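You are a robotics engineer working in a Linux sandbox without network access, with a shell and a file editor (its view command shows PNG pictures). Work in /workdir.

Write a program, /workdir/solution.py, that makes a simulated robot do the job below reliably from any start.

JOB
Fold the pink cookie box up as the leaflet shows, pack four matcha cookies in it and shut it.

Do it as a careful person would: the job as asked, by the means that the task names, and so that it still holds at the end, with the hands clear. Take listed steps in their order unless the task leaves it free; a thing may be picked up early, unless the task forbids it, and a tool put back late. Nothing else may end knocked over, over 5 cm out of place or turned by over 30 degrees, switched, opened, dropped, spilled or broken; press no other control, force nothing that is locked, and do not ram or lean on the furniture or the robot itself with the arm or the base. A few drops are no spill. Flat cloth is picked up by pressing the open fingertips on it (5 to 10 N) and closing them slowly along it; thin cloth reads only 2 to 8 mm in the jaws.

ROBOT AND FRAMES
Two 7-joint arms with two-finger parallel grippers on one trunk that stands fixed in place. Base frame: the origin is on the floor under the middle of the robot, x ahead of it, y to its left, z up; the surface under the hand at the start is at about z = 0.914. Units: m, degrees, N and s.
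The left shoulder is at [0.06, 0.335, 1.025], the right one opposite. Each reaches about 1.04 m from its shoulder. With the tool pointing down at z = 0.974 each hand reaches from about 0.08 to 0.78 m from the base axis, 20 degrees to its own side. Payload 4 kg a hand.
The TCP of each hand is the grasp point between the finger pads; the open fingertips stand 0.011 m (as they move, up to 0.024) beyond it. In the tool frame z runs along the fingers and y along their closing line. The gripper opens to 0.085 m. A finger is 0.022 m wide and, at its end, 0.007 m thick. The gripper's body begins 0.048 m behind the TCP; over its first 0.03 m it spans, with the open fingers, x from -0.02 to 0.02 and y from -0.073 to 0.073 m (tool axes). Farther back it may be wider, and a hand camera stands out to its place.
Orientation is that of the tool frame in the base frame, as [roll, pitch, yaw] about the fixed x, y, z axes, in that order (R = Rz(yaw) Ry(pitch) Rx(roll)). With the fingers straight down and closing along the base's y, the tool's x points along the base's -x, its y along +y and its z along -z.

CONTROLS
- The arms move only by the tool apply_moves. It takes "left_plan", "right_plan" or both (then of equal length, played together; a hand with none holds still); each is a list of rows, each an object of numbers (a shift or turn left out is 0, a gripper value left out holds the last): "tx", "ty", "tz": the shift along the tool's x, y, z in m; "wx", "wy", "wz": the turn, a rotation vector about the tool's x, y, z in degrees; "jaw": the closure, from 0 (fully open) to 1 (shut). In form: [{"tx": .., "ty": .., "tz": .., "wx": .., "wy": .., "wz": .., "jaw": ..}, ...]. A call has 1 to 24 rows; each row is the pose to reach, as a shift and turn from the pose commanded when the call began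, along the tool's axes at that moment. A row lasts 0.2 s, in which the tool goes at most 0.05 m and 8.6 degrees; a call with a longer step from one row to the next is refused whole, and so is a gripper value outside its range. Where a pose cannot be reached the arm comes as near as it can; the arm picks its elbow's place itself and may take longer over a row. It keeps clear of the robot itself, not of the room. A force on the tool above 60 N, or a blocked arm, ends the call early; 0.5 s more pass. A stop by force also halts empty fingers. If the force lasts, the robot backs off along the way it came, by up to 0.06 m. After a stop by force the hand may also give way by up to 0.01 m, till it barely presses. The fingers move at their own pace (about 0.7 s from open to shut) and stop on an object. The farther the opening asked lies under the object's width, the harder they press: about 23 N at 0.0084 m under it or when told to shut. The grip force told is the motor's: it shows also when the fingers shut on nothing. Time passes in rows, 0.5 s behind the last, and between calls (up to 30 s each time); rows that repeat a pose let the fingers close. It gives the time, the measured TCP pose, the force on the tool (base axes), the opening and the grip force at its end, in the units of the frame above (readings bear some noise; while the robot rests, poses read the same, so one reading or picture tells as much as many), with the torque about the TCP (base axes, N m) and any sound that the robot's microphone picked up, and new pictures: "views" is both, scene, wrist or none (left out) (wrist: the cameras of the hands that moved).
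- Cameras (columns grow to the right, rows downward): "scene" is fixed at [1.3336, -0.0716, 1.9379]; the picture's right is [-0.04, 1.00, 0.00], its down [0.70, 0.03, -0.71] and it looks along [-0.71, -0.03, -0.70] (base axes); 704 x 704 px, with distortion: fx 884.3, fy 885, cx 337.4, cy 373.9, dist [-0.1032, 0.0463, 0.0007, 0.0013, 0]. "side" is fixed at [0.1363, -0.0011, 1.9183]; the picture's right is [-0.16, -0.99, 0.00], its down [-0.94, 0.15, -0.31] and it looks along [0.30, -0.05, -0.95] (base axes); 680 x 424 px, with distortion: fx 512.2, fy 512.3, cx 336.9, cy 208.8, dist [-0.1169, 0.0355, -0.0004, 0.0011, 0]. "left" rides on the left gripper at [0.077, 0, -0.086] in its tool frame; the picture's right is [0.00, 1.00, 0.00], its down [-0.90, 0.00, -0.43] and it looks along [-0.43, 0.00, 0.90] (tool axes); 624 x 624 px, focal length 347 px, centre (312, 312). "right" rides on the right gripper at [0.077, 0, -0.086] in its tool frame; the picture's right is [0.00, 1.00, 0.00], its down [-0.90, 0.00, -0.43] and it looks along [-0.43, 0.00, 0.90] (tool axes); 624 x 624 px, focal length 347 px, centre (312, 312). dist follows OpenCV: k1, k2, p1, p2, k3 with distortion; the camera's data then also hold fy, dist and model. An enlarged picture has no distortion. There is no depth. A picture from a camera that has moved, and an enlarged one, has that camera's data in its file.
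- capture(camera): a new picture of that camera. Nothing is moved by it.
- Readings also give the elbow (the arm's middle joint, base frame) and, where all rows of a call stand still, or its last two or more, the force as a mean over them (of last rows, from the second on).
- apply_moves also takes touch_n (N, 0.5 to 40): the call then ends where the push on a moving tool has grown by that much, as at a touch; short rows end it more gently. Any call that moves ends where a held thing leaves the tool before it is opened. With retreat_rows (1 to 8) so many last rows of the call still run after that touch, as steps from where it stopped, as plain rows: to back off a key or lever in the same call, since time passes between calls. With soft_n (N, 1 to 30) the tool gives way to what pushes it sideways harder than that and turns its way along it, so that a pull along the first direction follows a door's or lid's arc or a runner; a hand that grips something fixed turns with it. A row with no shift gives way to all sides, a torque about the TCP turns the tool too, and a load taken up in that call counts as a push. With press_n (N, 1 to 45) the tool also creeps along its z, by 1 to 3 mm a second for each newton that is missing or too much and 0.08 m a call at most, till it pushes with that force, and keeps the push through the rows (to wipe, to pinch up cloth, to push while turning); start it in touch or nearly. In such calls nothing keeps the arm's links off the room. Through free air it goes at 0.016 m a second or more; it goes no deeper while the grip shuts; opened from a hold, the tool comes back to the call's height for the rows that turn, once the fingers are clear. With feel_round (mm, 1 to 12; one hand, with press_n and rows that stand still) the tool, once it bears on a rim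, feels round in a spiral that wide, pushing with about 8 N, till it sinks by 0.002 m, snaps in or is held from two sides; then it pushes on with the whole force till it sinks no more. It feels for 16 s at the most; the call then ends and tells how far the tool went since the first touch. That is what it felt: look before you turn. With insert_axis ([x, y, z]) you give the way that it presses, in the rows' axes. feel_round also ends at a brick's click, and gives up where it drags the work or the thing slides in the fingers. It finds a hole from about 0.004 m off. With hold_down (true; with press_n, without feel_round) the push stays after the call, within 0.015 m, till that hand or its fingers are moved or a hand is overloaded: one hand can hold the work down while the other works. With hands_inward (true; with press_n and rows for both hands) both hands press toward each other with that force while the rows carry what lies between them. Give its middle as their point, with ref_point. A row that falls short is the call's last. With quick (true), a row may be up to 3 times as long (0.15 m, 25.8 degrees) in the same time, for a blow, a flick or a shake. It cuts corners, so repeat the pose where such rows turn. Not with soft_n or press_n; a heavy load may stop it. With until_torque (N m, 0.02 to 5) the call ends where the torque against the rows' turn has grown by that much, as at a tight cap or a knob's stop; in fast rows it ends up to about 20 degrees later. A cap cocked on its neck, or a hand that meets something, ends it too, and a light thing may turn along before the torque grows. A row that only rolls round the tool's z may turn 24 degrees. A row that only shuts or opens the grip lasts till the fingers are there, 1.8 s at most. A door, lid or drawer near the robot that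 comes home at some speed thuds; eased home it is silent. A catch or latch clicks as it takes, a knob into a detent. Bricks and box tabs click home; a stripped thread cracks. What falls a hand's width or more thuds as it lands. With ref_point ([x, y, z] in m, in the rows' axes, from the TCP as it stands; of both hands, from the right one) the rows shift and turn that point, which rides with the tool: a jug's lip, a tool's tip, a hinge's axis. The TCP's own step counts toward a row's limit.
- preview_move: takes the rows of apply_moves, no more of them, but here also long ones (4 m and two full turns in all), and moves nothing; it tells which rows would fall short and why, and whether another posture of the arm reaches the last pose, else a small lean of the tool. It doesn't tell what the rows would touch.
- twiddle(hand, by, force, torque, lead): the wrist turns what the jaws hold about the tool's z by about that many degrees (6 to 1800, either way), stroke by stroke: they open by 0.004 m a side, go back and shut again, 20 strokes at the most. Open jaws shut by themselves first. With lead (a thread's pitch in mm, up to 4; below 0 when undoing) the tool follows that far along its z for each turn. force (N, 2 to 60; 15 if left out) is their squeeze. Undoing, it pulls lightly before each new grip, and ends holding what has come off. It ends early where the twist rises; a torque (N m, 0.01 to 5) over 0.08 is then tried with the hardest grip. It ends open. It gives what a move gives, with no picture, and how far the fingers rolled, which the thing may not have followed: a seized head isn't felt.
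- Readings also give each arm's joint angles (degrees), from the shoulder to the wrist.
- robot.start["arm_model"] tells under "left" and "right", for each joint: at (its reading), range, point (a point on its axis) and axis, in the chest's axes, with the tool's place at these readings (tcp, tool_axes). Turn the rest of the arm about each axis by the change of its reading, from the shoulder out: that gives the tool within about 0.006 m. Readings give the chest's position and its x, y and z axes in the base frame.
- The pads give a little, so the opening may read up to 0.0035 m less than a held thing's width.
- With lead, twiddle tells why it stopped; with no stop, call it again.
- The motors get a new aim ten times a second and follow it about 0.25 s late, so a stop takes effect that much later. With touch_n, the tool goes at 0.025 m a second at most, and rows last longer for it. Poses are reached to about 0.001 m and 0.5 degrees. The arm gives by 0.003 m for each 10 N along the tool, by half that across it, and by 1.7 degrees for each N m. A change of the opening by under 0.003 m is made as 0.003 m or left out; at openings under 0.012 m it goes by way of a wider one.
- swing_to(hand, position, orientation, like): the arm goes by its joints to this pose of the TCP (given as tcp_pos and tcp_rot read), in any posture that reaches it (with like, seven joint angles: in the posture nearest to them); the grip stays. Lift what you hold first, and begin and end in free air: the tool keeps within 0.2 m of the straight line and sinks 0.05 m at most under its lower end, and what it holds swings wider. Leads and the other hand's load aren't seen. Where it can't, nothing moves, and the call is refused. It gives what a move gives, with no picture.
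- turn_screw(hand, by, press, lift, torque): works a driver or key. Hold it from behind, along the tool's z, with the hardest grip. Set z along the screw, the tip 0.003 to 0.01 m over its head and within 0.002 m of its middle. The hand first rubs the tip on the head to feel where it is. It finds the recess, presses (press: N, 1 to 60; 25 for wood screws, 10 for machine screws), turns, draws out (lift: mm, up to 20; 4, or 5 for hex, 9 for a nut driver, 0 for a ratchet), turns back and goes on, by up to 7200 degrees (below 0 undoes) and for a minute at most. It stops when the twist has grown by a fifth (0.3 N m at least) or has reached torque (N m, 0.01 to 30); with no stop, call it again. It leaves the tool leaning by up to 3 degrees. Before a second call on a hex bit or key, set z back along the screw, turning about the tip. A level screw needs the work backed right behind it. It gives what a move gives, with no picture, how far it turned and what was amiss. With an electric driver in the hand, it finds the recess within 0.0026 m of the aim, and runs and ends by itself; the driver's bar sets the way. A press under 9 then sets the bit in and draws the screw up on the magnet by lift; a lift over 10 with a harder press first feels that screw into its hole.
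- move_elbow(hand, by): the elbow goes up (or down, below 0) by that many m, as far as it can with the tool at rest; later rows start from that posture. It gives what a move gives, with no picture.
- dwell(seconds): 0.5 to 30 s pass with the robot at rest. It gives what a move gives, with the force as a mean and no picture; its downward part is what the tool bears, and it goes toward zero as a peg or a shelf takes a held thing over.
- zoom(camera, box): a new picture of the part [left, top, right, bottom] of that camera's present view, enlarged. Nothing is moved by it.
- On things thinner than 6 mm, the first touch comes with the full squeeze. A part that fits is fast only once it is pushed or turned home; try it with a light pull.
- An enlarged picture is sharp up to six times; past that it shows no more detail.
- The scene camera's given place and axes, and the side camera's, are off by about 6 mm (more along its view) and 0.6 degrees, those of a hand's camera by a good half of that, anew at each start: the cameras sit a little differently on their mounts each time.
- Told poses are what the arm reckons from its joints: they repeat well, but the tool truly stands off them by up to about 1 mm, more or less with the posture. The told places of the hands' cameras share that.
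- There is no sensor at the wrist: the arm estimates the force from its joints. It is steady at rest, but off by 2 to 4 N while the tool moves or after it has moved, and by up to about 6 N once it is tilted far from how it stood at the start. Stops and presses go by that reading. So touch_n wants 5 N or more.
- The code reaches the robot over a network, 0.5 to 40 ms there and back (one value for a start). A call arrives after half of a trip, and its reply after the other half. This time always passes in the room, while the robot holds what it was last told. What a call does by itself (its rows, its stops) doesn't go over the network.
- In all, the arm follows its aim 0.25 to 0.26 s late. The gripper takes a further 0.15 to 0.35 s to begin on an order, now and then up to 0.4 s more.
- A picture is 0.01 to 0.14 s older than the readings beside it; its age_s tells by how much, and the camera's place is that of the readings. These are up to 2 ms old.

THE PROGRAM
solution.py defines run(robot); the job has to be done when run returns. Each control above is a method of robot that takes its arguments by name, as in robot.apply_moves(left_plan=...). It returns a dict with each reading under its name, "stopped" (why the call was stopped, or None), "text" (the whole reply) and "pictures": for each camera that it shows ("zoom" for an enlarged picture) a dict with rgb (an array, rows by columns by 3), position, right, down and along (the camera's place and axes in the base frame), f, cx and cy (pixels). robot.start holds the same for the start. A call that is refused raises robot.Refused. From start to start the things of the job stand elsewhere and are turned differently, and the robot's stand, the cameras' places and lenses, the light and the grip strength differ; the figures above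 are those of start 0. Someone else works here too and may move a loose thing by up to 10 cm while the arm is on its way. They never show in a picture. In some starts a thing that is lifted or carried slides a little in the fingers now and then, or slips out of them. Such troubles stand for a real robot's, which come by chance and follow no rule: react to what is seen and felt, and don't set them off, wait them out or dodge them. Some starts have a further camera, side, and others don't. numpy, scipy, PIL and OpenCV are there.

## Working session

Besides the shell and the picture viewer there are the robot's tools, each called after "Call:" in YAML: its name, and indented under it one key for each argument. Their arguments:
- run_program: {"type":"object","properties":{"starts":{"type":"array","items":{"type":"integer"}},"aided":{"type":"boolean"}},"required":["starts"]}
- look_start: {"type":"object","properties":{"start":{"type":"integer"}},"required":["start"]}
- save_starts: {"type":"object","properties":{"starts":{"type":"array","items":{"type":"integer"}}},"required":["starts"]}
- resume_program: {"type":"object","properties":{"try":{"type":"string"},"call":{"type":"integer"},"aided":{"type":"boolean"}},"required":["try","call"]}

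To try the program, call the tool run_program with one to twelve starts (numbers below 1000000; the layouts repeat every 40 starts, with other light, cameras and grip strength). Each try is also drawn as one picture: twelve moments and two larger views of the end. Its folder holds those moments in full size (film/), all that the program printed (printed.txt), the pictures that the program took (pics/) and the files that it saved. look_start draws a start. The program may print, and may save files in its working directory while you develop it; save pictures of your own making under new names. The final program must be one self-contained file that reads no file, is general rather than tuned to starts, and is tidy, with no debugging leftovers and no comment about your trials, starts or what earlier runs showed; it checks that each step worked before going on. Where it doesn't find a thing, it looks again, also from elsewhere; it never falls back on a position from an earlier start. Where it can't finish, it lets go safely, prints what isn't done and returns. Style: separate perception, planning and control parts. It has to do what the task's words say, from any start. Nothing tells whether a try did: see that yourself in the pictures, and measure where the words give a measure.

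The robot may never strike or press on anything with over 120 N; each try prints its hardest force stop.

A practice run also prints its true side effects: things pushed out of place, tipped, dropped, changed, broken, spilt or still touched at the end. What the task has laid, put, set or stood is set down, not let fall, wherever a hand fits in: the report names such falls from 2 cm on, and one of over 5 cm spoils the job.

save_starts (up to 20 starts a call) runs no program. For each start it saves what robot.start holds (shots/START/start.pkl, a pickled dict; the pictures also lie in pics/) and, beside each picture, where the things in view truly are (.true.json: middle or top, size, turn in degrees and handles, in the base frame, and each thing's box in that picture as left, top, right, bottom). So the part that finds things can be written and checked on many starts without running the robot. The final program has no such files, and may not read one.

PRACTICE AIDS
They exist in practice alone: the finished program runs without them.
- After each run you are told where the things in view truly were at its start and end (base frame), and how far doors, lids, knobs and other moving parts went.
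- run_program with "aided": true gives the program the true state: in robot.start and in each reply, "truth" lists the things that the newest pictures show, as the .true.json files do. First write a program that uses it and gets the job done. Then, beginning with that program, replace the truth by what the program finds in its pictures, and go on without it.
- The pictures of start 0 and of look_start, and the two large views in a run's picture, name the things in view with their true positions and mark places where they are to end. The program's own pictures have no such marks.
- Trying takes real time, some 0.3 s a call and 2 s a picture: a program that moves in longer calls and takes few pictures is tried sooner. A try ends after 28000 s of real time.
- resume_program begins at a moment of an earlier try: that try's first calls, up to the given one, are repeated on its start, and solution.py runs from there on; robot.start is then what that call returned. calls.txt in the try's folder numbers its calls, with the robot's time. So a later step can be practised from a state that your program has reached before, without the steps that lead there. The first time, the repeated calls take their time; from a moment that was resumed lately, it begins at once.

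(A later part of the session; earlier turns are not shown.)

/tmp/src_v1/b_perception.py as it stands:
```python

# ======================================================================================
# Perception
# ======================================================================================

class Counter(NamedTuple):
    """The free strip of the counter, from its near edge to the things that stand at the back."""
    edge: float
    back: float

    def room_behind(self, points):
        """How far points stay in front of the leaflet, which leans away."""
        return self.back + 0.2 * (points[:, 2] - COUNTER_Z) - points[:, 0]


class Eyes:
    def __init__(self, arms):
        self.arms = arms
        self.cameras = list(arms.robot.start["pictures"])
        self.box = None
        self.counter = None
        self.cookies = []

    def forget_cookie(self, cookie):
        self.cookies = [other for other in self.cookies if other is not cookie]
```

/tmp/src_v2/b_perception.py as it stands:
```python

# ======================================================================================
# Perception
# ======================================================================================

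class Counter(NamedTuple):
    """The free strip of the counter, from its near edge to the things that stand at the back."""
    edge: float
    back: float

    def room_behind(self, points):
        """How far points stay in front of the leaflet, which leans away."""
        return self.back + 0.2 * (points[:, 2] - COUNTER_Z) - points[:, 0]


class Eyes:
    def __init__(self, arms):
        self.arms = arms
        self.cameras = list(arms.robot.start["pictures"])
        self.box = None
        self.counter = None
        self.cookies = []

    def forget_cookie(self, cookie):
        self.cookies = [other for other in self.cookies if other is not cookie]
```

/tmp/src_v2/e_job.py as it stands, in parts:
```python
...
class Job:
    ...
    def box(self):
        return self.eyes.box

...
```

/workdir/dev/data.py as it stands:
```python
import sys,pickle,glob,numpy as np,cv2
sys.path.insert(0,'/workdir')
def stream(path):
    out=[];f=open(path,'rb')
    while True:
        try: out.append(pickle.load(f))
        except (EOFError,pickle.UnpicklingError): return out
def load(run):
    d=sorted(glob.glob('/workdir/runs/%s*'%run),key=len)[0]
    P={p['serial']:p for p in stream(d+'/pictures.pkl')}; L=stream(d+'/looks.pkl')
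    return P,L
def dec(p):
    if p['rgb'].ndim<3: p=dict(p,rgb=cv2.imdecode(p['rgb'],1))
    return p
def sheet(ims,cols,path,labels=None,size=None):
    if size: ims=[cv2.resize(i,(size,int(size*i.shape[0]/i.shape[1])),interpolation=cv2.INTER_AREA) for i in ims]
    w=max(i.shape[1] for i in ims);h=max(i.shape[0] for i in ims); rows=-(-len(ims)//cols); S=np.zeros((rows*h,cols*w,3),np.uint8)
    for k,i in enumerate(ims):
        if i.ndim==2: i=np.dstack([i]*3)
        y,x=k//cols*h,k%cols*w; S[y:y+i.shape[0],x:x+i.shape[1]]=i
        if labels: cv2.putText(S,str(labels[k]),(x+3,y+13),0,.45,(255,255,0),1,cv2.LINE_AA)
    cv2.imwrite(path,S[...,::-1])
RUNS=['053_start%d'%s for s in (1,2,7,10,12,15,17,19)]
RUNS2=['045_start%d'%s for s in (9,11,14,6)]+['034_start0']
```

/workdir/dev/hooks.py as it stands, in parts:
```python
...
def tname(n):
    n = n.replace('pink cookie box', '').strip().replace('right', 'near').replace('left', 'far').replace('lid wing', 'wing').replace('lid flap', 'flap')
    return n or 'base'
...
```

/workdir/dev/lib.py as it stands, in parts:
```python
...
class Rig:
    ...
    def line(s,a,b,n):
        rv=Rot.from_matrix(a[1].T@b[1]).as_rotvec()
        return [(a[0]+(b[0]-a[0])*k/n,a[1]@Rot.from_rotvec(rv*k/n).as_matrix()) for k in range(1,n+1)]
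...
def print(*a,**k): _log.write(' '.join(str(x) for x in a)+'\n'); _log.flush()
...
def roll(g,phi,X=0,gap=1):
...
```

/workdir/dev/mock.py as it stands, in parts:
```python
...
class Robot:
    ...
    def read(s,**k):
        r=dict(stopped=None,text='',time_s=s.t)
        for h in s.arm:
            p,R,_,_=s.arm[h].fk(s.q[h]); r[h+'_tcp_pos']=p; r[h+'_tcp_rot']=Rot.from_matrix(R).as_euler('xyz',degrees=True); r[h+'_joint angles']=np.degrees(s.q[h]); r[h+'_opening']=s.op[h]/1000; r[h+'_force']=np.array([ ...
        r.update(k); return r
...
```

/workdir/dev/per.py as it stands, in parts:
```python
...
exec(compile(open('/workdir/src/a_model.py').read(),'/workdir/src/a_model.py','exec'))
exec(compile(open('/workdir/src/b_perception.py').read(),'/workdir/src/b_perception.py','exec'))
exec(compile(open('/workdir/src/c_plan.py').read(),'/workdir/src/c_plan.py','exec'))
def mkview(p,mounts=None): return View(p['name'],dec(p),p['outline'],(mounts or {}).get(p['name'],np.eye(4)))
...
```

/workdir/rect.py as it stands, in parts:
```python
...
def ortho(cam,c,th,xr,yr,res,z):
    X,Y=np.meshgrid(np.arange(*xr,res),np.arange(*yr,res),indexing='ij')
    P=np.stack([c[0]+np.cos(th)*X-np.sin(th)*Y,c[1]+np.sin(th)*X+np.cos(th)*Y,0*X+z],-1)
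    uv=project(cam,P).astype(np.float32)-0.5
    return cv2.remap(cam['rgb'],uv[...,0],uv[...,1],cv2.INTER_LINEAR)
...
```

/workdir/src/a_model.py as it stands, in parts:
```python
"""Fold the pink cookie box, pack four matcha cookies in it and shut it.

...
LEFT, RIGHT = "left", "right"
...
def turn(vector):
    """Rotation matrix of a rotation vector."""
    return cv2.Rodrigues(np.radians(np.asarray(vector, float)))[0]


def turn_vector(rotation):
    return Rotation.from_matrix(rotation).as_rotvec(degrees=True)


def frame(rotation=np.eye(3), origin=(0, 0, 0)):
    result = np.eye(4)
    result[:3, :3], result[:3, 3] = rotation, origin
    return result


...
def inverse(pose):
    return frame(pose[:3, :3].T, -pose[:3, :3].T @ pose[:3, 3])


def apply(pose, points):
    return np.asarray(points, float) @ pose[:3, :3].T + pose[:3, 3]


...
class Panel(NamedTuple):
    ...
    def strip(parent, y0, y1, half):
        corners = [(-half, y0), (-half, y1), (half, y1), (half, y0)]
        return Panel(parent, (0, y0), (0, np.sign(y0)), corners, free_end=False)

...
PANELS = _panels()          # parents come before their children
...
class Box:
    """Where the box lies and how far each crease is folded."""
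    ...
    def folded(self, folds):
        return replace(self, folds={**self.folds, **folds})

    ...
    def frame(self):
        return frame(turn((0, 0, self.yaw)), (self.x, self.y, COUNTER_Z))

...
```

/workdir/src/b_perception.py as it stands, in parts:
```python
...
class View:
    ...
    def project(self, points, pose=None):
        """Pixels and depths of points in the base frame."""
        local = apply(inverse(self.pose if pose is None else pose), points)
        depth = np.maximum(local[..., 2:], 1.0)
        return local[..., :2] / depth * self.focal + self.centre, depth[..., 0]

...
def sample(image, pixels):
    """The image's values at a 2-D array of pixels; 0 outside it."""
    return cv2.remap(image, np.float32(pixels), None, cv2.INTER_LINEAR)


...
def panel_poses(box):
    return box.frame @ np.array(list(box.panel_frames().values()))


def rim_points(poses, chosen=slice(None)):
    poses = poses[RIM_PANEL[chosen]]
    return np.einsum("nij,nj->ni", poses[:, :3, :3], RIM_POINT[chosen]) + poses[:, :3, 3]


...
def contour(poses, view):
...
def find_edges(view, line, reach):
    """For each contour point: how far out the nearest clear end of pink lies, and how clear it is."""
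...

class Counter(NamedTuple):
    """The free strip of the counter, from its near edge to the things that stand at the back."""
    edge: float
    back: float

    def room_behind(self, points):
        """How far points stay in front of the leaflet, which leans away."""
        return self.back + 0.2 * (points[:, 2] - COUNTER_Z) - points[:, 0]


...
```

View /tmp/a.png

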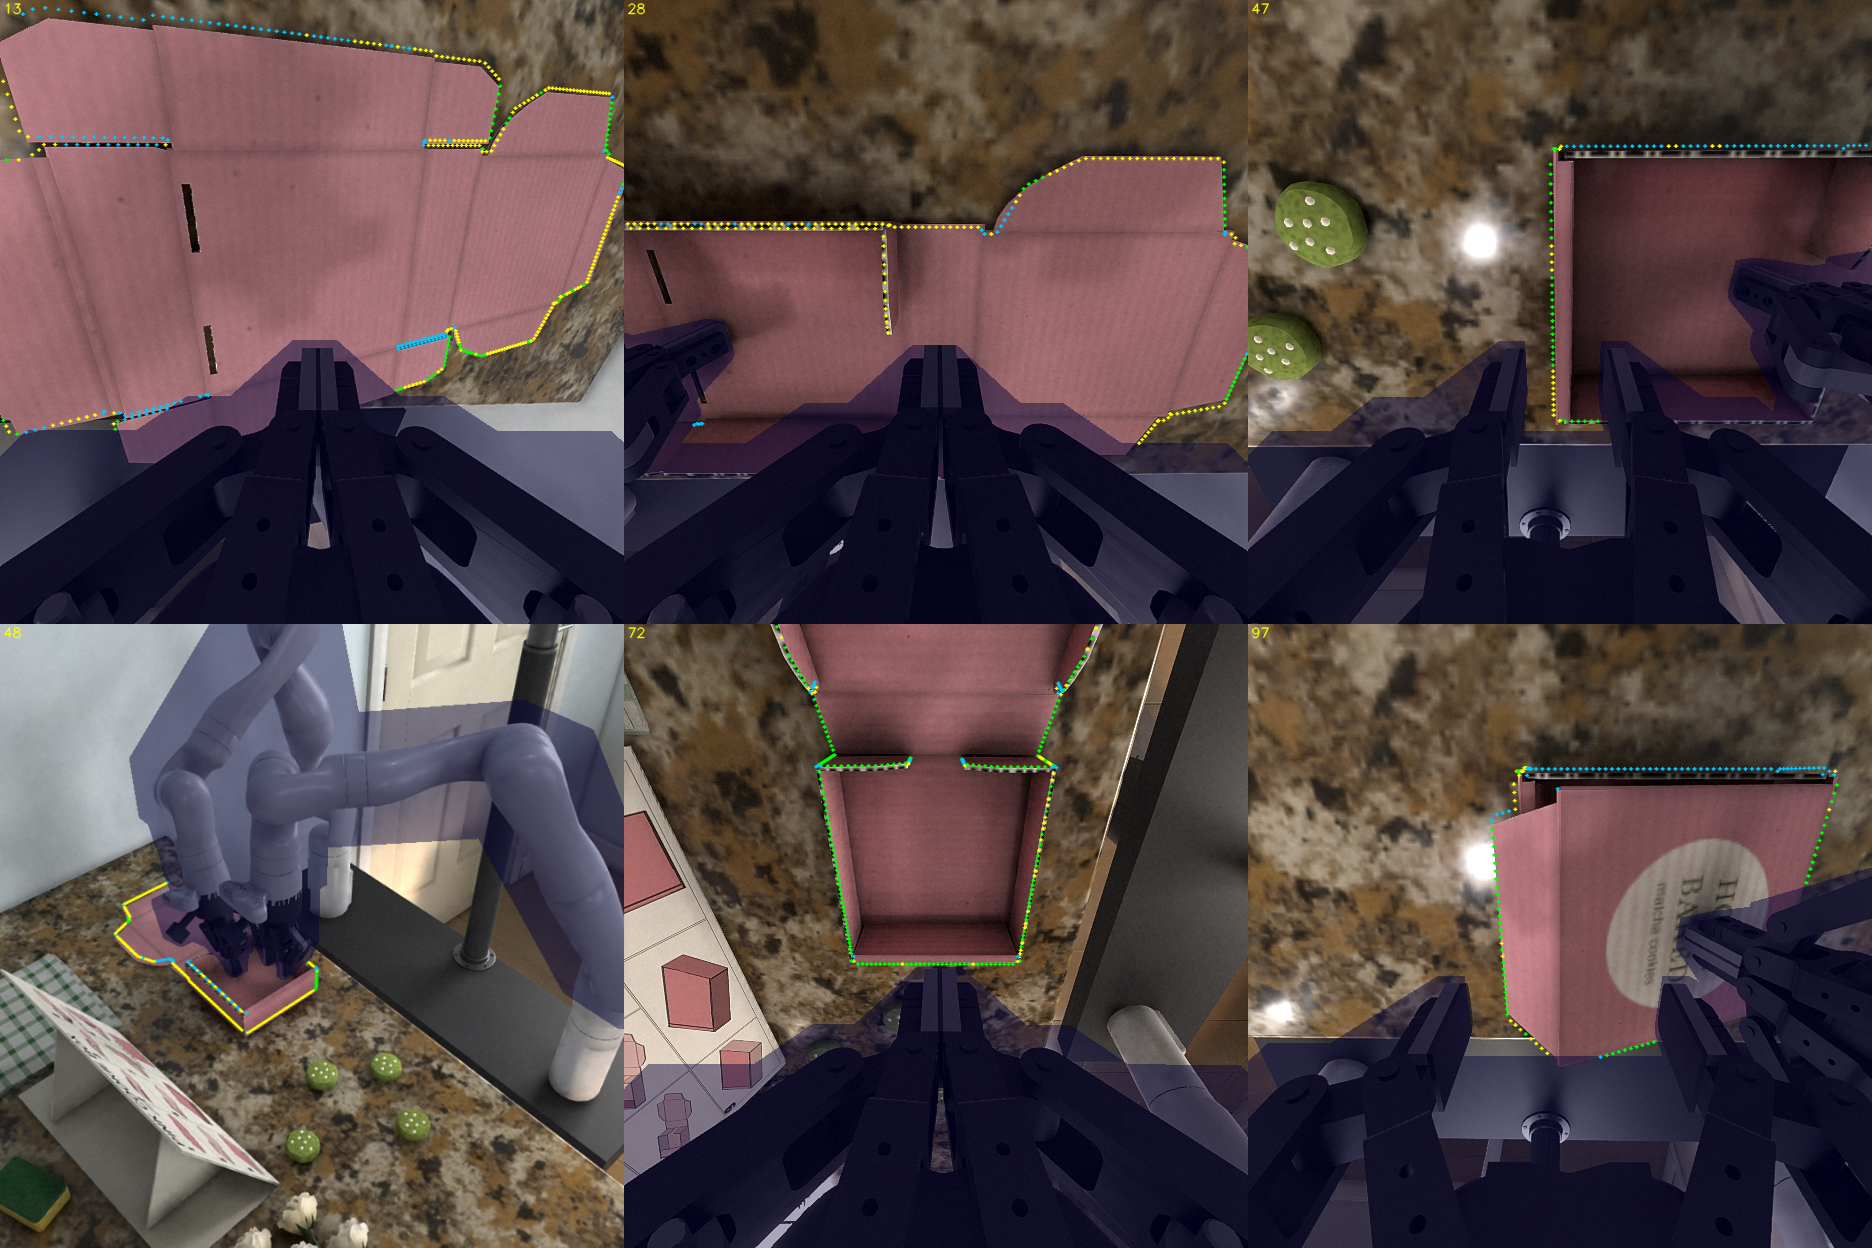

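```bash
cd /workdir && python3 - <<'E'
s=open('src/b_perception.py').read()
new='''class Fit(NamedTuple):
    box: Box
    mounts: dict            # the correction of each camera's pose, where that was asked for
    doubt: dict             # how far "x", "y", "yaw" and each fold may still be off
    matched: list           # for each view, the contour points that lie on an edge,
    expected: list          # of how many


def fit(box, views, spreads, reaches, mount_spreads=None):
    """Move the box, its folds and the cameras till the contour lies on the edges in the views.

    `spreads` tells how far "x", "y", "yaw" and folds may be off; `reaches`, how many pixels away
    edges are sought in each round.
    """
    mount_spreads = mount_spreads or {}
    sigmas = np.concatenate([list(spreads.values()), *mount_spreads.values()])

    def state(change):
        values = dict(zip(spreads, change * sigmas))
        moved = box.moved(*(values.pop(name) for name in ("x", "y", "yaw")))
        shifts = (change * sigmas)[len(spreads):].reshape(-1, 6)
        return (moved.folded({name: box[name] + value for name, value in values.items()}),
                {camera: frame(turn(v[3:]), v[:3]) for camera, v in zip(mount_spreads, shifts)})

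    def across(change, lines):
        moved, mounts = state(change)
        poses = panel_poses(moved)
        return np.concatenate([
            (view.project(rim_points(poses, line.rims), view.told @ mounts[view.camera] if mounts else None)[0]
             * line.normals).sum(axis=1) for view, line in zip(views, lines)])

    change = np.zeros(len(sigmas))
    for reach in reaches:
        moved, mounts = state(change)
        for view in views if mounts else ():
            view.pose = view.told @ mounts[view.camera]
        lines = [contour(panel_poses(moved), view) for view in views]
        found = [find_edges(view, line, reach) for view, line in zip(views, lines)]
        offsets, clearness = map(np.concatenate, zip(*found))
        noise = 0.6 + 0.5 * np.concatenate([line.scale for line in lines])
        here = across(change, lines)
        slopes = np.array([across(change + step, lines) - here for step in np.eye(len(change)) * 0.01]).T / 0.01
        step = np.zeros(len(change))
        for width in np.geomspace(reach, reach / 4, 8):
            misfit = (slopes @ step - offsets) / np.maximum(width, noise)
            weights = np.clip(clearness / CLEAR - 0.6, 0, 1) / (1 + misfit ** 2) ** 2 / (noise ** 2 * 4)
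            knowledge = slopes.T * weights @ slopes + np.eye(len(change))
            step = np.linalg.solve(knowledge, slopes.T * weights @ offsets - change)
        change = change + step
    on_edge = (clearness > CLEAR) & (np.abs(slopes @ step - offsets) < 1.7 * noise)
    counts = [len(line.rims) for line in lines]
    doubt = dict(zip(spreads, np.sqrt(np.diag(np.linalg.inv(knowledge))) * sigmas))
    return Fit(*state(change), doubt, [part.sum() for part in np.split(on_edge, np.cumsum(counts)[:-1])], counts)


CLEAR = 0.4


class Counter('''
s=s.replace('class Counter(',new,1)
s=s.replace('''    return cv2.remap(image, np.float32(pixels), None, cv2.INTER_LINEAR)''','''    if not pixels.size:
        return np.zeros(pixels.shape[:2])
    return cv2.remap(image, np.float32(pixels), None, cv2.INTER_LINEAR)''')
open('src/b_perception.py','w').write(s)
E
cat > /tmp/cal.py <<'E'
exec(open('/workdir/dev/per.py').read())
HAND=np.array([3,3,3,.35,.35,.35]); FIX=np.array([6,6,10,.6,.6,.6])
def calib(P,L,start=None):
    l=[l for l in L if l['kind']=='calibrate'][-1]; views=[mkview(P[s]) for s in l['serials']]; tb=Box(**l['result'])
    r=fit(start or tb.moved(4,-4,1),views,dict(x=20,y=20,yaw=5),(24,16,10,6,4,3,3),{v.camera:HAND if v.camera in(LEFT,RIGHT) else FIX for v in views})
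    return r,views,tb
if __name__=='__main__':
    acc=0;wt=0
    xs=np.arange(-140,140,.25);ys=np.arange(-335,200,.25); G=np.dstack([*np.meshgrid(xs,ys),np.full((len(ys),len(xs)),3.)])
    for run in RUNS+RUNS2:
        P,L=load(run); t=time.time(); r,views,tb=calib(P,L)
        print(run,'%.1fs'%(time.time()-t),'err %.2f %.2f %.2f'%(r.box.x-tb.x,r.box.y-tb.y,r.box.yaw-tb.yaw),['%d/%d'%z for z in zip(r.matched,r.expected)],np.round(list(r.doubt.values()),2))
        print('   ',*['%s %s %s'%(c[:2],np.round(m[:3,3],1),np.round(turn_vector(m[:3,:3]),2)) for c,m in r.mounts.items()])
        for v in views[:6]:
            px,d=v.project(apply(r.box.frame,G)); w=sample(v.free,px)*(200/d)**4*(d>100)
            acc=acc+sample(v.rgb,px)*w[...,None]/np.median(v.rgb[v.pink>.9],0)*np.array([190,125,135]); wt=wt+w
    np.save('/tmp/ortho.npy',(acc/np.maximum(wt,1e-6)[...,None]).astype(np.float32))
E
python3 /tmp/cal.py
```

```text
053_start1 0.4s err 0.19 1.05 0.16 ['198/271', '160/259', '221/320', '145/224', '191/282', '196/312', '346/492', '333/385'] [0.13 0.2  0.08]
    ri [ 1.  -0.1 -1.3] [ 0.08 -0.06 -0.37] le [-1.3  1.2 -5.5] [-0.11  0.1  -0.19] sc [2.7 1.  1.8] [-0.25 -0.32  0.22] si [-0.1 -0.4  1.4] [-0.08  0.21 -0.1 ]
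053_start2 0.4s err 0.85 0.26 -0.48 ['211/270', '187/285', '221/330', '154/224', '162/251', '169/294', '353/492', '352/424'] [0.11 0.18 0.08]
    ri [ 1.2  2.4 -3. ] [ 0.35 -0.27  0.36] le [-0.1 -2.2 -3.3] [-0.21 -0.18  0.63] sc [-0.3 -1.7  1.6] [-0.01 -0.3   0.45] si [ 1.1 -1.1  7.4] [0.32 0.21 0.37]
053_start7 0.4s err -0.01 2.08 0.56 ['183/271', '136/228', '223/325', '147/224', '173/267', '158/262', '347/455', '366/437'] [0.12 0.2  0.08]
    ri [-1.3  1.3 -1.2] [ 0.1   0.08 -0.32] le [-0.5 -0.8 -3.1] [ 0.15 -0.29 -0.47] sc [ 3.4 -2.4  5.5] [ 0.14 -0.03  0.05] si [ 4.7 -2.8  4.8] [-0.16  0.12 -0.83]
053_start10 0.4s err 0.39 1.69 0.20 ['140/309', '163/234', '186/316', '165/233', '223/281', '205/290', '337/490', '354/437'] [0.15 0.18 0.08]
    ri [ 3.9 -2.1 -2.7] [ 0.16 -0.26 -0.1 ] le [-1.8 -0.5 -2.4] [ 0.09 -0.06 -0.01] sc [-6.5 -0.2 -1.7] [0.17 0.45 0.11] si [ 0.3  1.6 -2.3] [-0.01  0.14 -0.22]
053_start12 0.3s err -0.33 0.68 -0.07 ['198/268', '147/247', '187/323', '167/223', '146/231', '188/293', '0/0', '330/407'] [0.11 0.18 0.08]
    ri [-1.2  0.6  2.6] [-0.02 -0.41  0.21] le [ 1.  -1.5 -1.9] [-0.09  0.08 -0.11] sc [0. 0. 0.] [0. 0. 0.] si [ 1.1 -1.7  7.8] [-0.02  0.08  0.16]
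053_start15 0.4s err 0.89 1.15 -0.60 ['190/271', '162/256', '196/306', '127/225', '167/265', '198/308', '356/491', '321/379'] [0.13 0.2  0.09]
    ri [-0.3 -0.6  6.2] [-0.02 -0.22  0.61] le [-0.9 -0.9  0.8] [-0.12  0.33  0.42] sc [ 1.4 -2.1  0.9] [ 0.34  0.63 -0.02] si [ 0.4 -0.1  4.8] [0.08 0.07 0.45]
053_start17 0.4s err 0.18 0.02 -0.84 ['222/266', '195/267', '234/326', '164/222', '154/239', '195/293', '351/491', '331/387'] [0.1  0.19 0.08]
    ri [1.8 0.2 2.5] [ 0.27 -0.22  0.49] le [-2.5 -2.3  0.1] [ 0.03 -0.2   0.97] sc [-1.6 -1.  -6.2] [-0.12  0.22  0.65] si [-1.6  2.6 -7.6] [-0.08 -0.23  0.75]
053_start19 0.4s err -0.23 -0.37 -0.55 ['203/269', '185/271', '232/328', '153/222', '144/248', '158/280', '353/477', '275/298'] [0.12 0.19 0.09]
    ri [-2.7 -1.5  2.2] [-0.12 -0.47  0.72] le [-1.  -2.6  5.4] [-0.25 -0.4   0.45] sc [-3.9  2.1  6.1] [-0.12  0.84  0.76] si [-2.7  1.1 -9.5] [ 0.01 -0.28  0.64]
045_start9 0.4s err -0.31 0.87 -0.73 ['185/269', '158/275', '196/327', '145/222', '106/244', '123/273', '345/491', '221/241'] [0.13 0.2  0.1 ]
    ri [0.1 2.1 1.3] [ 0.07 -0.26  0.76] le [ 0.8 -3.1  4. ] [-0.13  0.02  0.9 ] sc [-3.3 -7.4  7.4] [ 0.69 -0.03  0.8 ] si [ 0.8 -1.8 11.4] [-0.63  0.06  0.62]
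045_start11 0.4s err 0.28 0.91 0.60 ['180/269', '176/286', '202/330', '157/218', '162/247', '157/272', '355/490', '10/12'] [0.12 0.2  0.09]
    ri [-1.6 -0.5 -1.1] [ 0.01  0.38 -0.43] le [-1.7  4.5 -0.5] [-0.3   0.25 -0.51] sc [-1.3 -1.6 -6.2] [ 0.19 -0.12 -0.64] si [ 0.4  0.4 -0.1] [-0.1   0.12 -0.  ]
045_start14 0.4s err 0.41 0.50 -0.54 ['166/268', '155/241', '213/328', '152/221', '168/271', '193/295', '340/493', '350/454'] [0.11 0.18 0.08]
    ri [0.  3.3 2.4] [-0.3  -0.05  0.35] le [-1.3  1.7  6.4] [-0.02 -0.08  1.07] sc [-4.7  2.7 -0.6] [-0.41  0.55  0.11] si [ 0.4 -1.4  5.2] [-0.14  0.01  0.55]
045_start6 0.4s err 1.10 1.60 0.35 ['140/301', '139/234', '202/312', '152/231', '197/279', '169/265', '356/490', '280/293'] [0.15 0.19 0.09]
    ri [ 0.2 -2.2  1.2] [-0.26 -0.03 -0.51] le [ 0.8 -0.1  1.4] [ 0.2  -0.18 -0.39] sc [ 1.5 -0.3  7.8] [-1.08 -0.37 -0.74] si [ 0.9 -1.1 -2.5] [ 0.18  0.11 -0.21]
034_start0 0.4s err -0.33 0.50 -0.82 ['224/291', '144/213', '225/307', '144/228', '150/263', '166/254', '352/465', '379/442'] [0.13 0.18 0.08]
    ri [2.6 1.4 2.6] [ 0.22 -0.18  0.29] le [-3.9 -2.2  5.5] [ 0.62 -0.03  1.06] sc [ 0.6 -0.8  1.9] [-0.16  0.28  0.74] si [ 2.2  3.2 -3.9] [-0.49 -0.24  0.68]
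```

```bash
cd /workdir && cat > /tmp/showortho.py <<'E'
exec(open('/workdir/dev/per.py').read())
o=np.clip(np.load('/tmp/ortho.npy'),0,255).astype(np.uint8).copy()
for p in PANELS.values():
    cv2.polylines(o,[np.int32(np.round((np.array(p.outline)-(-140,-335))*4*16))],True,(0,255,255),1,cv2.LINE_AA,4)
o=np.ascontiguousarray(o.transpose(1,0,2))
for y in range(-330,200,10): cv2.line(o,((y+335)*4,0),((y+335)*4,12 if y%50 else 25),(255,255,255)); 
for y in range(-300,200,50): cv2.putText(o,str(y),((y+335)*4-15,40),0,.5,(255,255,255))
cv2.imwrite('/tmp/a.png',o[...,::-1])
E
python3 /tmp/showortho.py
```

```text
(no output)
```

View /tmp/a.png

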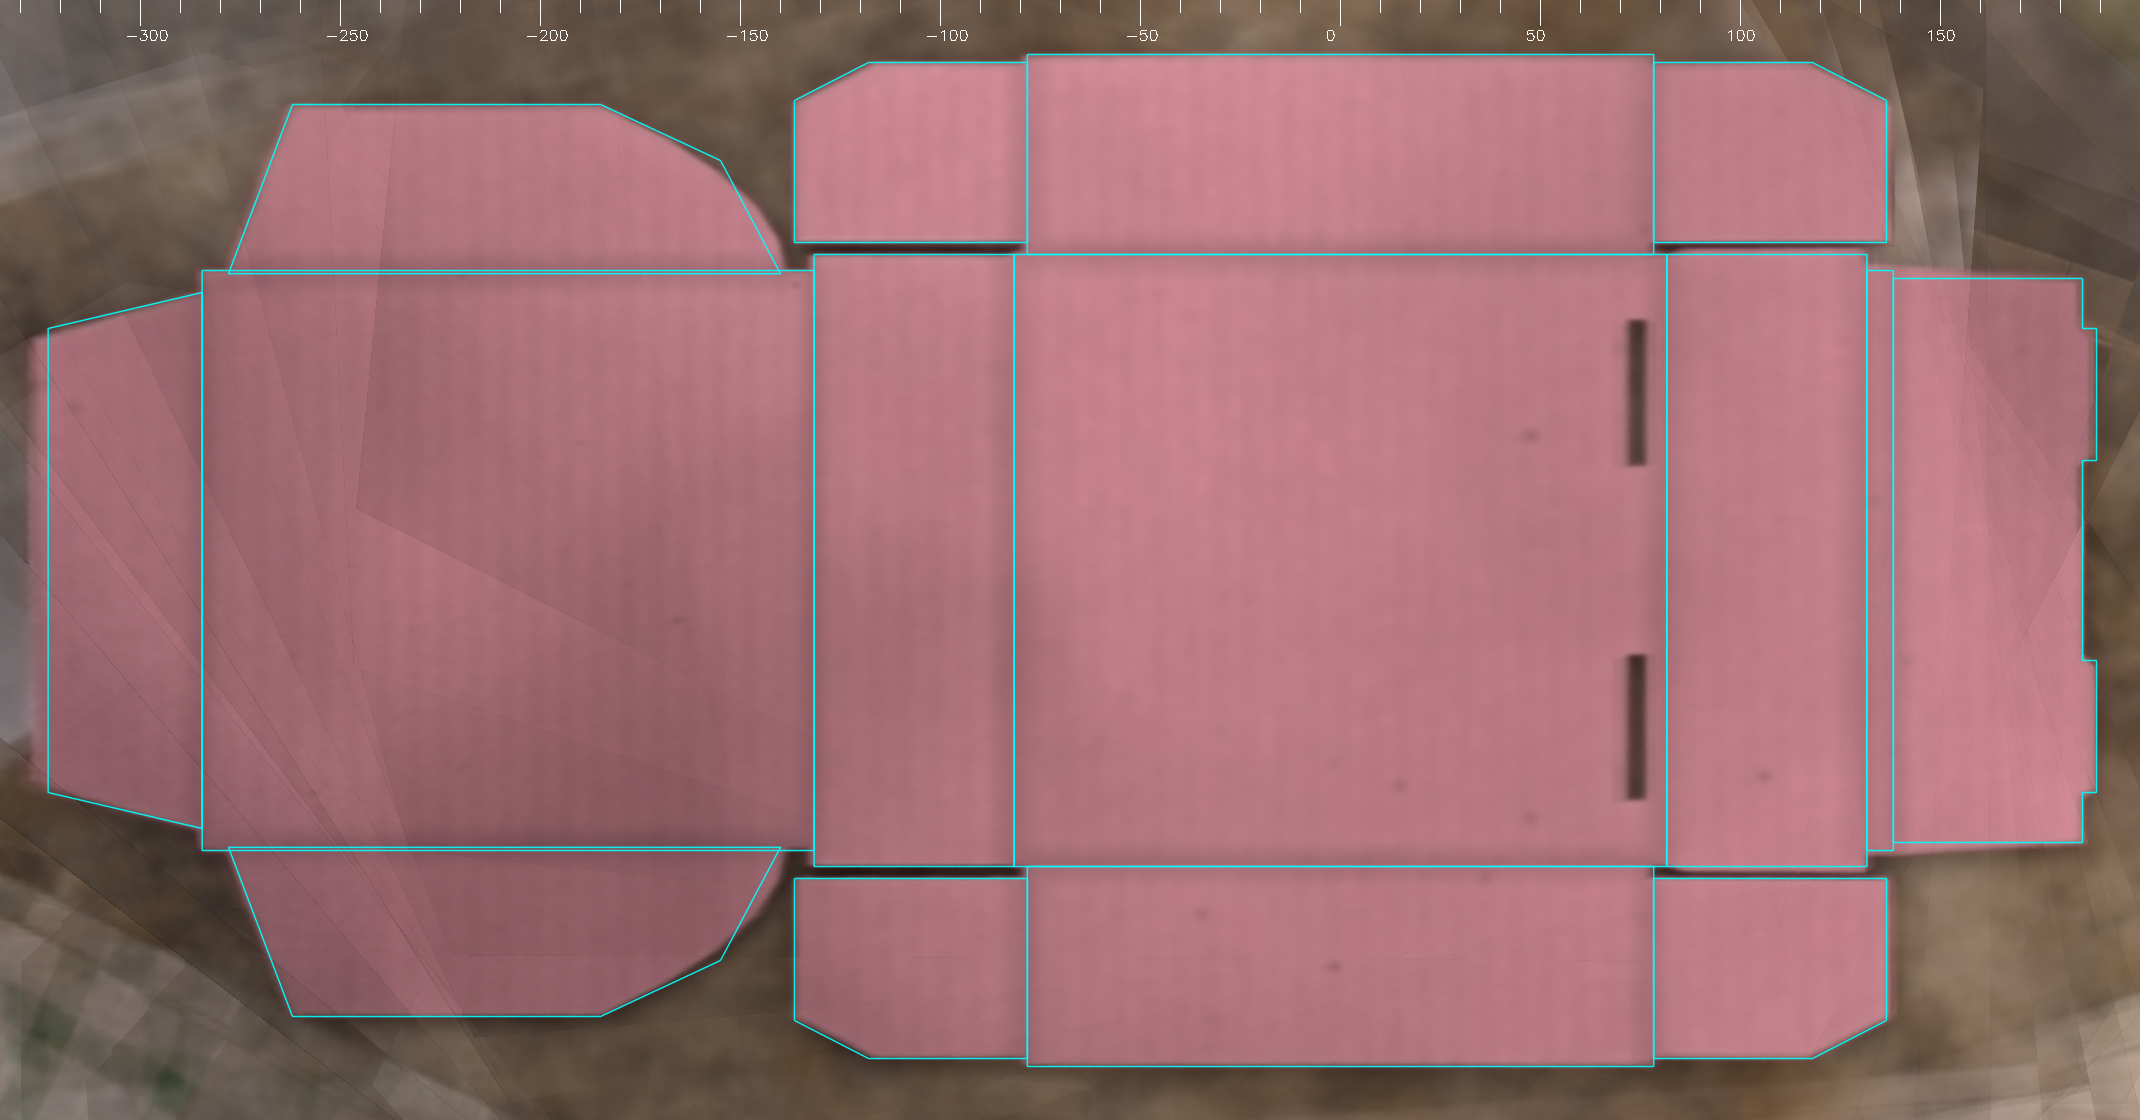

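```bash
cd /workdir && cat > /tmp/edges.py <<'E'
__name__='x'; exec(open('/tmp/cal.py').read())
rows=[];acc=0;wt=0
xs=np.arange(-140,140,.25);ys=np.arange(-335,200,.25); G=np.dstack([*np.meshgrid(xs,ys),np.full((len(ys),len(xs)),3.)])
for run in RUNS+RUNS2:
    P,L=load(run); l=[l for l in L if l['kind']=='calibrate'][-1]; views=[mkview(P[s]) for s in l['serials']][:6]; tb=Box(**l['result'])
    r=fit(tb,views,dict(x=.2,y=.2,yaw=.05),(16,10,6,4,3,3),{v.camera:HAND for v in views})
    poses=panel_poses(r.box)
    for v in views:
        c=contour(poses,v); d,s=find_edges(v,c,7)
        pts=rim_points(poses,c.rims); out=RIM_ALONG[c.rims][:,[1,0,2]]*(1,-1,0)@r.box.frame[:3,:3].T
        k=((v.project(pts+out)[0]-v.project(pts)[0])*c.normals).sum(1); tf=((v.project(pts+(0,0,1.5))[0]-v.project(pts)[0])*c.normals).sum(1)
        for i,a,b,w,sc in zip(c.rims,d/k,s,-2*tf/k,c.scale): rows.append((i,a,b,w,sc))
        px,dd=v.project(apply(r.box.frame,G)); w=sample(v.free,px)*(200/dd)**4*(dd>100)
        acc=acc+sample(v.rgb,px)*w[...,None]/np.median(v.rgb[v.pink>.9],0)*np.array([190,125,135]); wt=wt+w
np.save('/tmp/ortho.npy',(acc/np.maximum(wt,1e-6)[...,None]).astype(np.float32))
R=np.array(rows); R=R[R[:,2]>.5]; idx=R[:,0].astype(int); names=list(PANELS)
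key={}
for j,i in enumerate(idx):
    n=names[RIM_PANEL[i]].replace('near ','').replace('far ',''); p=RIM_POINT[i]; a=RIM_ALONG[i]; sx=np.sign(p[0]) or 1
    o=(round(a[1]*sx,2)+0.,round(-a[0],2)+0.); key.setdefault((n,o,int(abs(p[0])//30) if abs(o[1])>.99 else int(p[1]//12)),[]).append(j)
for k in sorted(key):
    j=np.array(key[k]); p=RIM_POINT[idx[j]]; hid=R[j,3]<0; vis=R[j,3]>1
    f=lambda m:'%5.2f(%3d)'%(np.median(R[j][m,1]),m.sum()) if m.sum()>5 else '    -     '
    print('%-11s %-15s x %5.1f y %6.1f  hidden %s visible %s w %.1f'%(k[0],k[1],np.abs(p[:,0]).mean(),p[:,1].mean(),f(hid),f(vis),np.median(R[j][vis,3]) if vis.sum() else 0))
E
python3 /tmp/edges.py | sed 's/np.float64//g'
```

```text
back ear    ((-1.0), (0.0)) x  79.5 y -134.4  hidden     -      visible  1.17( 17) w 1.3
back ear    ((-1.0), (0.0)) x  79.5 y -126.8  hidden -0.24(  9) visible  1.96(  8) w 1.0
back ear    ((-1.0), (0.0)) x  79.5 y -113.4  hidden -0.28(  8) visible  0.37(  7) w 1.0
back ear    ((-1.0), (0.0)) x  79.5 y -101.3  hidden -0.07(  7) visible     -      w 1.0
back ear    ((-1.0), (0.0)) x  79.5 y  -88.1  hidden  0.23( 10) visible  0.20(  7) w 1.3
back ear    ((-1.0), (0.0)) x  79.5 y  -80.4  hidden     -      visible     -      w 1.4
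back ear    ((0.0), (-1.0)) x  84.0 y -136.5  hidden -0.10(170) visible     -      w 0.0
back ear    ((0.0), (-1.0)) x 101.5 y -136.5  hidden -0.19(499) visible     -      w 0.0
back ear    ((0.89), (-0.46)) x 116.0 y -134.7  hidden -0.73( 83) visible     -      w 0.0
back ear    ((0.89), (-0.46)) x 119.8 y -127.2  hidden -0.59(250) visible     -      w 0.0
back ear    ((0.89), (-0.46)) x 123.5 y -119.9  hidden -0.70( 85) visible     -      w 0.0
back ear    ((1.0), (0.0)) x 124.5 y -113.6  hidden  0.18(175) visible     -      w 0.0
back ear    ((1.0), (0.0)) x 124.5 y -102.5  hidden  0.22(285) visible     -      w 0.0
back ear    ((1.0), (0.0)) x 124.5 y  -89.3  hidden  0.15(292) visible     -      w 0.0
back ear    ((1.0), (0.0)) x 124.5 y  -80.5  hidden  0.44(101) visible     -      w 0.0
back wall   ((0.0), (-1.0)) x  74.5 y -131.6  hidden  1.86( 84) visible     -      w 0.0
back wall   ((1.0), (0.0)) x  76.5 y -125.9  hidden  0.31( 78) visible     -      w 0.0
back wall   ((1.0), (0.0)) x  76.5 y -112.8  hidden  0.24( 77) visible     -      w 0.0
back wall   ((1.0), (0.0)) x  76.5 y -100.4  hidden  0.09( 81) visible     -      w 0.0
back wall   ((1.0), (0.0)) x  76.5 y  -89.5  hidden  0.18( 69) visible     -      w 0.0
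back wall   ((1.0), (0.0)) x  76.5 y  -83.7  hidden  0.07( 33) visible     -      w 0.0
base        ((1.0), (0.0)) x  76.5 y  -79.6  hidden     -      visible     -      w 0.0
base        ((1.0), (0.0)) x  76.5 y   79.6  hidden  0.46(  7) visible     -      w 0.0
flap        ((0.0), (-1.0)) x  14.5 y -323.1  hidden  2.77(124) visible     -      w 0.0
flap        ((0.0), (-1.0)) x  44.0 y -323.1  hidden  2.99(136) visible     -      w 0.0
flap        ((0.97), (-0.23)) x  59.6 y -316.4  hidden -0.81( 66) visible     -      w 0.0
flap        ((0.97), (-0.23)) x  62.0 y -305.9  hidden -0.49( 49) visible     -      w 0.0
flap        ((0.97), (-0.23)) x  64.5 y -295.2  hidden  0.03( 76) visible     -      w 0.0
flap        ((0.97), (-0.23)) x  66.5 y -286.7  hidden  1.14( 27) visible     -      w 0.0
front ear   ((-1.0), (0.0)) x  79.5 y   80.4  hidden     -      visible     -      w 1.3
front ear   ((-1.0), (0.0)) x  79.5 y   85.3  hidden     -      visible     -      w 1.1
front ear   ((-1.0), (0.0)) x  79.5 y  102.8  hidden     -      visible     -      w 0.0
front ear   ((-1.0), (0.0)) x  79.5 y  113.9  hidden     -      visible     -      w 0.0
front ear   ((-1.0), (0.0)) x  79.5 y  126.7  hidden     -      visible     -      w 1.6
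front ear   ((-1.0), (0.0)) x  79.5 y  134.4  hidden  0.05(  8) visible  0.62( 33) w 1.4
front ear   ((0.0), (1.0)) x  84.0 y  136.5  hidden  0.89(149) visible     -      w 0.0
front ear   ((0.0), (1.0)) x 101.5 y  136.5  hidden  0.90(448) visible     -      w 0.0
front ear   ((0.89), (0.46)) x 123.5 y  119.9  hidden -0.27( 99) visible     -      w 0.0
front ear   ((0.89), (0.46)) x 119.8 y  127.2  hidden -0.07(291) visible     -      w 0.0
front ear   ((0.89), (0.46)) x 116.0 y  134.7  hidden -0.06( 96) visible     -      w 0.0
front ear   ((1.0), (0.0)) x 124.5 y   80.5  hidden  0.16(115) visible     -      w 0.0
front ear   ((1.0), (0.0)) x 124.5 y   89.3  hidden -0.02(337) visible     -      w 0.0
front ear   ((1.0), (0.0)) x 124.5 y  102.5  hidden  0.14(334) visible     -      w 0.0
front ear   ((1.0), (0.0)) x 124.5 y  113.5  hidden -0.12(212) visible     -      w 0.0
front wall  ((0.0), (1.0)) x  74.5 y  131.6  hidden  0.98( 59) visible     -      w 0.0
front wall  ((1.0), (0.0)) x  76.5 y   83.7  hidden  0.54( 18) visible     -      w 0.0
front wall  ((1.0), (0.0)) x  76.5 y   89.5  hidden     -      visible     -      w 0.0
front wall  ((1.0), (0.0)) x  76.5 y  100.3  hidden     -      visible     -      w 0.0
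front wall  ((1.0), (0.0)) x  76.5 y  113.1  hidden  0.88( 15) visible     -      w 0.0
front wall  ((1.0), (0.0)) x  76.5 y  125.3  hidden  0.83( 15) visible     -      w 0.0
inner wall  ((0.0), (1.0)) x  14.6 y  186.0  hidden  0.45(332) visible     -      w 0.0
inner wall  ((0.0), (1.0)) x  43.6 y  189.0  hidden -0.12(356) visible     -      w 0.0
inner wall  ((0.0), (1.0)) x  64.2 y  185.5  hidden  0.54(152) visible     -      w 0.0
inner wall  ((1.0), (0.0)) x  70.5 y  140.3  hidden  2.95( 90) visible     -      w 0.0
inner wall  ((1.0), (0.0)) x  70.5 y  148.8  hidden  2.51(253) visible     -      w 0.0
inner wall  ((1.0), (0.0)) x  70.5 y  161.8  hidden  1.81(221) visible     -      w 0.0
inner wall  ((1.0), (0.0)) x  70.5 y  174.7  hidden  1.23(202) visible     -      w 0.0
inner wall  ((1.0), (0.0)) x  70.5 y  183.3  hidden  0.45( 63) visible     -      w 0.0
lid         ((0.0), (-1.0)) x  69.0 y -284.6  hidden  0.97( 42) visible     -      w 0.0
lid         ((1.0), (0.0)) x  72.5 y -280.6  hidden  1.18( 51) visible     -      w 0.0
lid         ((1.0), (0.0)) x  72.5 y -135.5  hidden  1.35(149) visible     -      w 0.0
side        ((0.0), (-1.0)) x  78.6 y  -78.3  hidden  2.45( 30) visible     -      w 0.0
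side        ((0.0), (-1.0)) x 124.4 y  -78.3  hidden  0.90( 23) visible     -      w 0.0
side        ((0.0), (1.0)) x  78.6 y   78.3  hidden  0.24( 13) visible     -      w 0.0
side        ((0.0), (1.0)) x 124.4 y   78.3  hidden  0.02( 15) visible     -      w 0.0
side        ((1.0), (0.0)) x 126.5 y  -74.3  hidden -0.11(206) visible     -      w 0.0
side        ((1.0), (0.0)) x 126.5 y  -64.2  hidden -0.03(314) visible     -      w 0.0
side        ((1.0), (0.0)) x 126.5 y  -52.2  hidden  0.08(348) visible     -      w 0.0
side        ((1.0), (0.0)) x 126.5 y  -40.1  hidden -0.03(368) visible     -      w 0.0
side        ((1.0), (0.0)) x 126.5 y  -28.1  hidden -0.05(385) visible     -      w 0.0
side        ((1.0), (0.0)) x 126.5 y  -16.0  hidden -0.14(393) visible     -      w 0.0
side        ((1.0), (0.0)) x 126.5 y   -6.0  hidden -0.13(267) visible     -      w 0.0
side        ((1.0), (0.0)) x 126.5 y    4.0  hidden -0.03(393) visible     -      w 0.0
side        ((1.0), (0.0)) x 126.5 y   16.0  hidden -0.00(390) visible     -      w 0.0
side        ((1.0), (0.0)) x 126.5 y   28.1  hidden -0.05(387) visible     -      w 0.0
side        ((1.0), (0.0)) x 126.5 y   40.1  hidden -0.08(380) visible     -      w 0.0
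side        ((1.0), (0.0)) x 126.5 y   52.2  hidden -0.12(372) visible     -      w 0.0
side        ((1.0), (0.0)) x 126.5 y   64.2  hidden -0.14(365) visible     -      w 0.0
side        ((1.0), (0.0)) x 126.5 y   74.3  hidden -0.34(235) visible     -      w 0.0
wall top    ((1.0), (0.0)) x  72.5 y  134.9  hidden  1.28( 88) visible     -      w 0.0
wing        ((0.35), (-0.94)) x  73.6 y -277.3  hidden  1.11( 25) visible     -      w 0.0
wing        ((0.35), (-0.94)) x  93.1 y -269.9  hidden  0.21(258) visible     -      w 0.0
wing        ((0.35), (-0.94)) x 112.1 y -262.7  hidden -0.34( 30) visible     -      w 0.0
wing        ((0.47), (0.88)) x  89.3 y -149.3  hidden     -      visible  3.66(102) w 2.5
wing        ((0.47), (0.88)) x  75.2 y -141.9  hidden     -      visible  4.24( 31) w 2.5
wing        ((0.91), (0.42)) x 113.1 y -183.1  hidden  0.20( 48) visible  0.68(  7) w 1.2
wing        ((0.91), (0.42)) x 108.7 y -173.7  hidden -0.04(212) visible  0.19( 28) w 1.2
wing        ((0.91), (0.42)) x 102.6 y -160.6  hidden -1.41(165) visible -0.84( 21) w 1.2
wing        ((1.0), (0.0)) x 114.0 y -257.9  hidden -0.23( 58) visible     -      w 0.0
wing        ((1.0), (0.0)) x 114.0 y -247.7  hidden -0.05( 95) visible     -      w 0.0
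wing        ((1.0), (0.0)) x 114.0 y -235.4  hidden  0.01(112) visible     -      w 0.0
wing        ((1.0), (0.0)) x 114.0 y -223.3  hidden -0.04(134) visible     -      w 0.0
wing        ((1.0), (0.0)) x 114.0 y -211.3  hidden  0.04(155) visible     -      w 0.0
wing        ((1.0), (0.0)) x 114.0 y -199.1  hidden  0.15(169) visible     -      w 0.0
wing        ((1.0), (0.0)) x 114.0 y -189.0  hidden  0.09(123) visible     -      w 0.0
```

```bash
cd /workdir && cat > /tmp/piv.py <<'E'
exec(open('/workdir/dev/per.py').read())
def tname(n):
    n = n.replace('pink cookie box', '').strip().replace('right', 'near').replace('left', 'far').replace('lid wing', 'wing').replace('lid flap', 'flap')
    return n or 'base'
D={}
for run in RUNS+RUNS2:
    P,L=load(run)
    for l in L:
        if l['kind'] not in('calibrate','track') or l['t']>100: continue
        b=Box(**l['result']); 
        if any(abs(v)>.5 for v in b.folds.values()): continue
        T={tname(t['name']):t for s in l['serials'] for t in P[s]['truth'] if 'pink' in t['name']}
        for n,t in T.items():
            for k in ('pivot','centre'):
                if k in t: D.setdefault((n,k),[]).append(apply(inverse(b.frame),np.array(t[k])*1000))
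for k,v in sorted(D.items()): print(k,len(v),np.round(np.mean(v,0),2)[:2],np.round(np.std(v,0),2)[:2])
E
python3 /tmp/piv.py; python3 - <<'E'
import numpy as np,cv2
o=np.load('/tmp/ortho.npy'); m=o[...,0]+o[...,2]-2*o[...,1]
m=(m+np.roll(m[:,::-1],1,1))/2
def X(i): return -140+i/4
def cross(line,f,a):
    th=(np.percentile(line,90)+np.percentile(line,3))/2
    i=np.flatnonzero((line[:-1]>th)!=(line[1:]>th)); return [round(a+(k+(th-line[k])/(line[k+1]-line[k]))/4,1) for k in i]
for y in (-322,-315,-305,-295,-288,-283,-280,-276,-270,-264,-260,-200,-190,-185,-180,-175,-170,-165,-160,-155,-150,-146,-143,-141,-139,-137,-134,-128,-122,-116,-100,-84,-80,80,84,90,100,116,122,128,133,135,140,160,183,187.5):
    print(y,cross(m[int((y+335)*4)-2:int((y+335)*4)+3,560:].mean(0),0,0))
for x in (0,15,40,64,70,75,85,100,110):
    print('x',x,cross(m[:,int((x+140)*4)-2:int((x+140)*4)+3].mean(1),0,-335))
E
```

```text
('back wall', 'centre') 39 [-5.0000e-02 -1.0685e+02] [0.4  0.26]
('back wall', 'pivot') 39 [ 1.00e-02 -8.16e+01] [0.18 0.25]
('base', 'centre') 39 [-0.02 -0.04] [0.22 0.24]
('far back ear', 'centre') 38 [ 101.55 -106.2 ] [0.32 0.32]
('far back ear', 'pivot') 38 [102.24 -78.19] [0.39 0.34]
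('far front ear', 'centre') 39 [101.41 107.45] [0.36 0.39]
('far front ear', 'pivot') 39 [102.21  78.3 ] [0.39 0.38]
('far side', 'centre') 39 [101.78   0.  ] [0.28 0.25]
('far side', 'pivot') 39 [ 7.646e+01 -2.000e-02] [0.19 0.23]
('far wing', 'centre') 13 [  91.22 -211.58] [0.36 0.39]
('far wing', 'pivot') 13 [  71.95 -208.55] [0.4  0.31]
('flap', 'centre') 13 [-4.0000e-02 -3.0534e+02] [0.39 0.32]
('flap', 'pivot') 13 [ 5.0000e-02 -2.8468e+02] [0.13 0.3 ]
('front wall', 'centre') 39 [7.0000e-02 1.0675e+02] [0.36 0.29]
('front wall', 'pivot') 39 [-1.000e-02  8.167e+01] [0.21 0.28]
('inner wall', 'centre') 39 [  0.   162.96] [0.41 0.29]
('inner wall', 'pivot') 39 [-7.0000e-02  1.3832e+02] [0.35 0.32]
('lid', 'centre') 13 [-6.0000e-02 -2.0837e+02] [0.4  0.35]
('lid', 'pivot') 13 [ 1.0000e-02 -1.3159e+02] [0.3  0.25]
('near back ear', 'centre') 39 [-101.4 -106.3] [0.33 0.36]
('near back ear', 'pivot') 39 [-102.23  -78.19] [0.3  0.35]
('near front ear', 'centre') 39 [-101.62  107.44] [0.41 0.36]
('near front ear', 'pivot') 39 [-102.27   78.07] [0.3  0.39]
('near side', 'centre') 39 [-1.0177e+02 -5.0000e-02] [0.33 0.33]
('near side', 'pivot') 39 [-7.646e+01  1.000e-02] [0.22 0.22]
('near wing', 'centre') 13 [ -91.25 -211.51] [0.39 0.26]
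('near wing', 'pivot') 13 [ -71.89 -208.56] [0.35 0.24]
('wall top', 'centre') 39 [ -0.16 135.04] [0.27 0.3 ]
('wall top', 'pivot') 39 [-1.0000e-01  1.3155e+02] [0.42 0.36]
-322 [np.float64(57.0)]
-315 [np.float64(58.7)]
-305 [np.float64(61.5)]
-295 [np.float64(64.5)]
-288 [np.float64(66.4)]
-283 [np.float64(72.4)]
-280 [np.float64(72.9)]
-276 [np.float64(75.9)]
-270 [np.float64(92.0)]
-264 [np.float64(107.4)]
-260 [np.float64(113.5)]
-200 [np.float64(113.8)]
-190 [np.float64(113.8)]
-185 [np.float64(113.7)]
-180 [np.float64(111.8)]
-175 [np.float64(109.2)]
-170 [np.float64(106.7)]
-165 [np.float64(103.8)]
-160 [np.float64(100.5)]
-155 [np.float64(97.3)]
-150 [np.float64(92.9)]
-146 [np.float64(89.2)]
-143 [np.float64(85.0)]
-141 [np.float64(82.0)]
-139 [np.float64(76.1)]
-137 [np.float64(72.7)]
-134 [np.float64(72.7), np.float64(79.4), np.float64(115.4)]
-128 [np.float64(76.5), np.float64(79.3), np.float64(118.3)]
-122 [np.float64(76.5), np.float64(79.3), np.float64(121.3)]
-116 [np.float64(76.5), np.float64(79.3), np.float64(124.1)]
-100 [np.float64(76.5), np.float64(79.2), np.float64(124.4)]
-84 [np.float64(76.3), np.float64(79.2), np.float64(124.3)]
-80 [np.float64(77.9), np.float64(78.3), np.float64(124.7)]
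80 [np.float64(77.5), np.float64(78.3), np.float64(124.7)]
84 [np.float64(77.2), np.float64(78.9), np.float64(124.1)]
90 [np.float64(124.1)]
100 [np.float64(124.2)]
116 [np.float64(123.9)]
122 [np.float64(122.0)]
128 [np.float64(119.1)]
133 [np.float64(74.8), np.float64(79.2), np.float64(116.4)]
135 [np.float64(73.7), np.float64(79.3), np.float64(115.5)]
140 [np.float64(73.6)]
160 [np.float64(72.2)]
183 [np.float64(70.9)]
187.5 [np.float64(12.1), np.float64(23.8), np.float64(59.5)]
x 0 [np.float64(-324.5), np.float64(187.0)]
x 15 [np.float64(-324.4), np.float64(186.0)]
x 40 [np.float64(-324.0), np.float64(71.8), np.float64(77.0), np.float64(189.1)]
x 64 [np.float64(-294.9), np.float64(186.3)]
x 70 [np.float64(-283.4), np.float64(184.9)]
x 75 [np.float64(-276.1), np.float64(-138.8), np.float64(-132.5), np.float64(133.3)]
x 85 [np.float64(-272.1), np.float64(-143.2), np.float64(-135.9), np.float64(138.0)]
x 100 [np.float64(-266.5), np.float64(-159.5), np.float64(-135.9), np.float64(137.6)]
x 110 [np.float64(-262.5), np.float64(-176.9), np.float64(-135.9), np.float64(137.5)]
```

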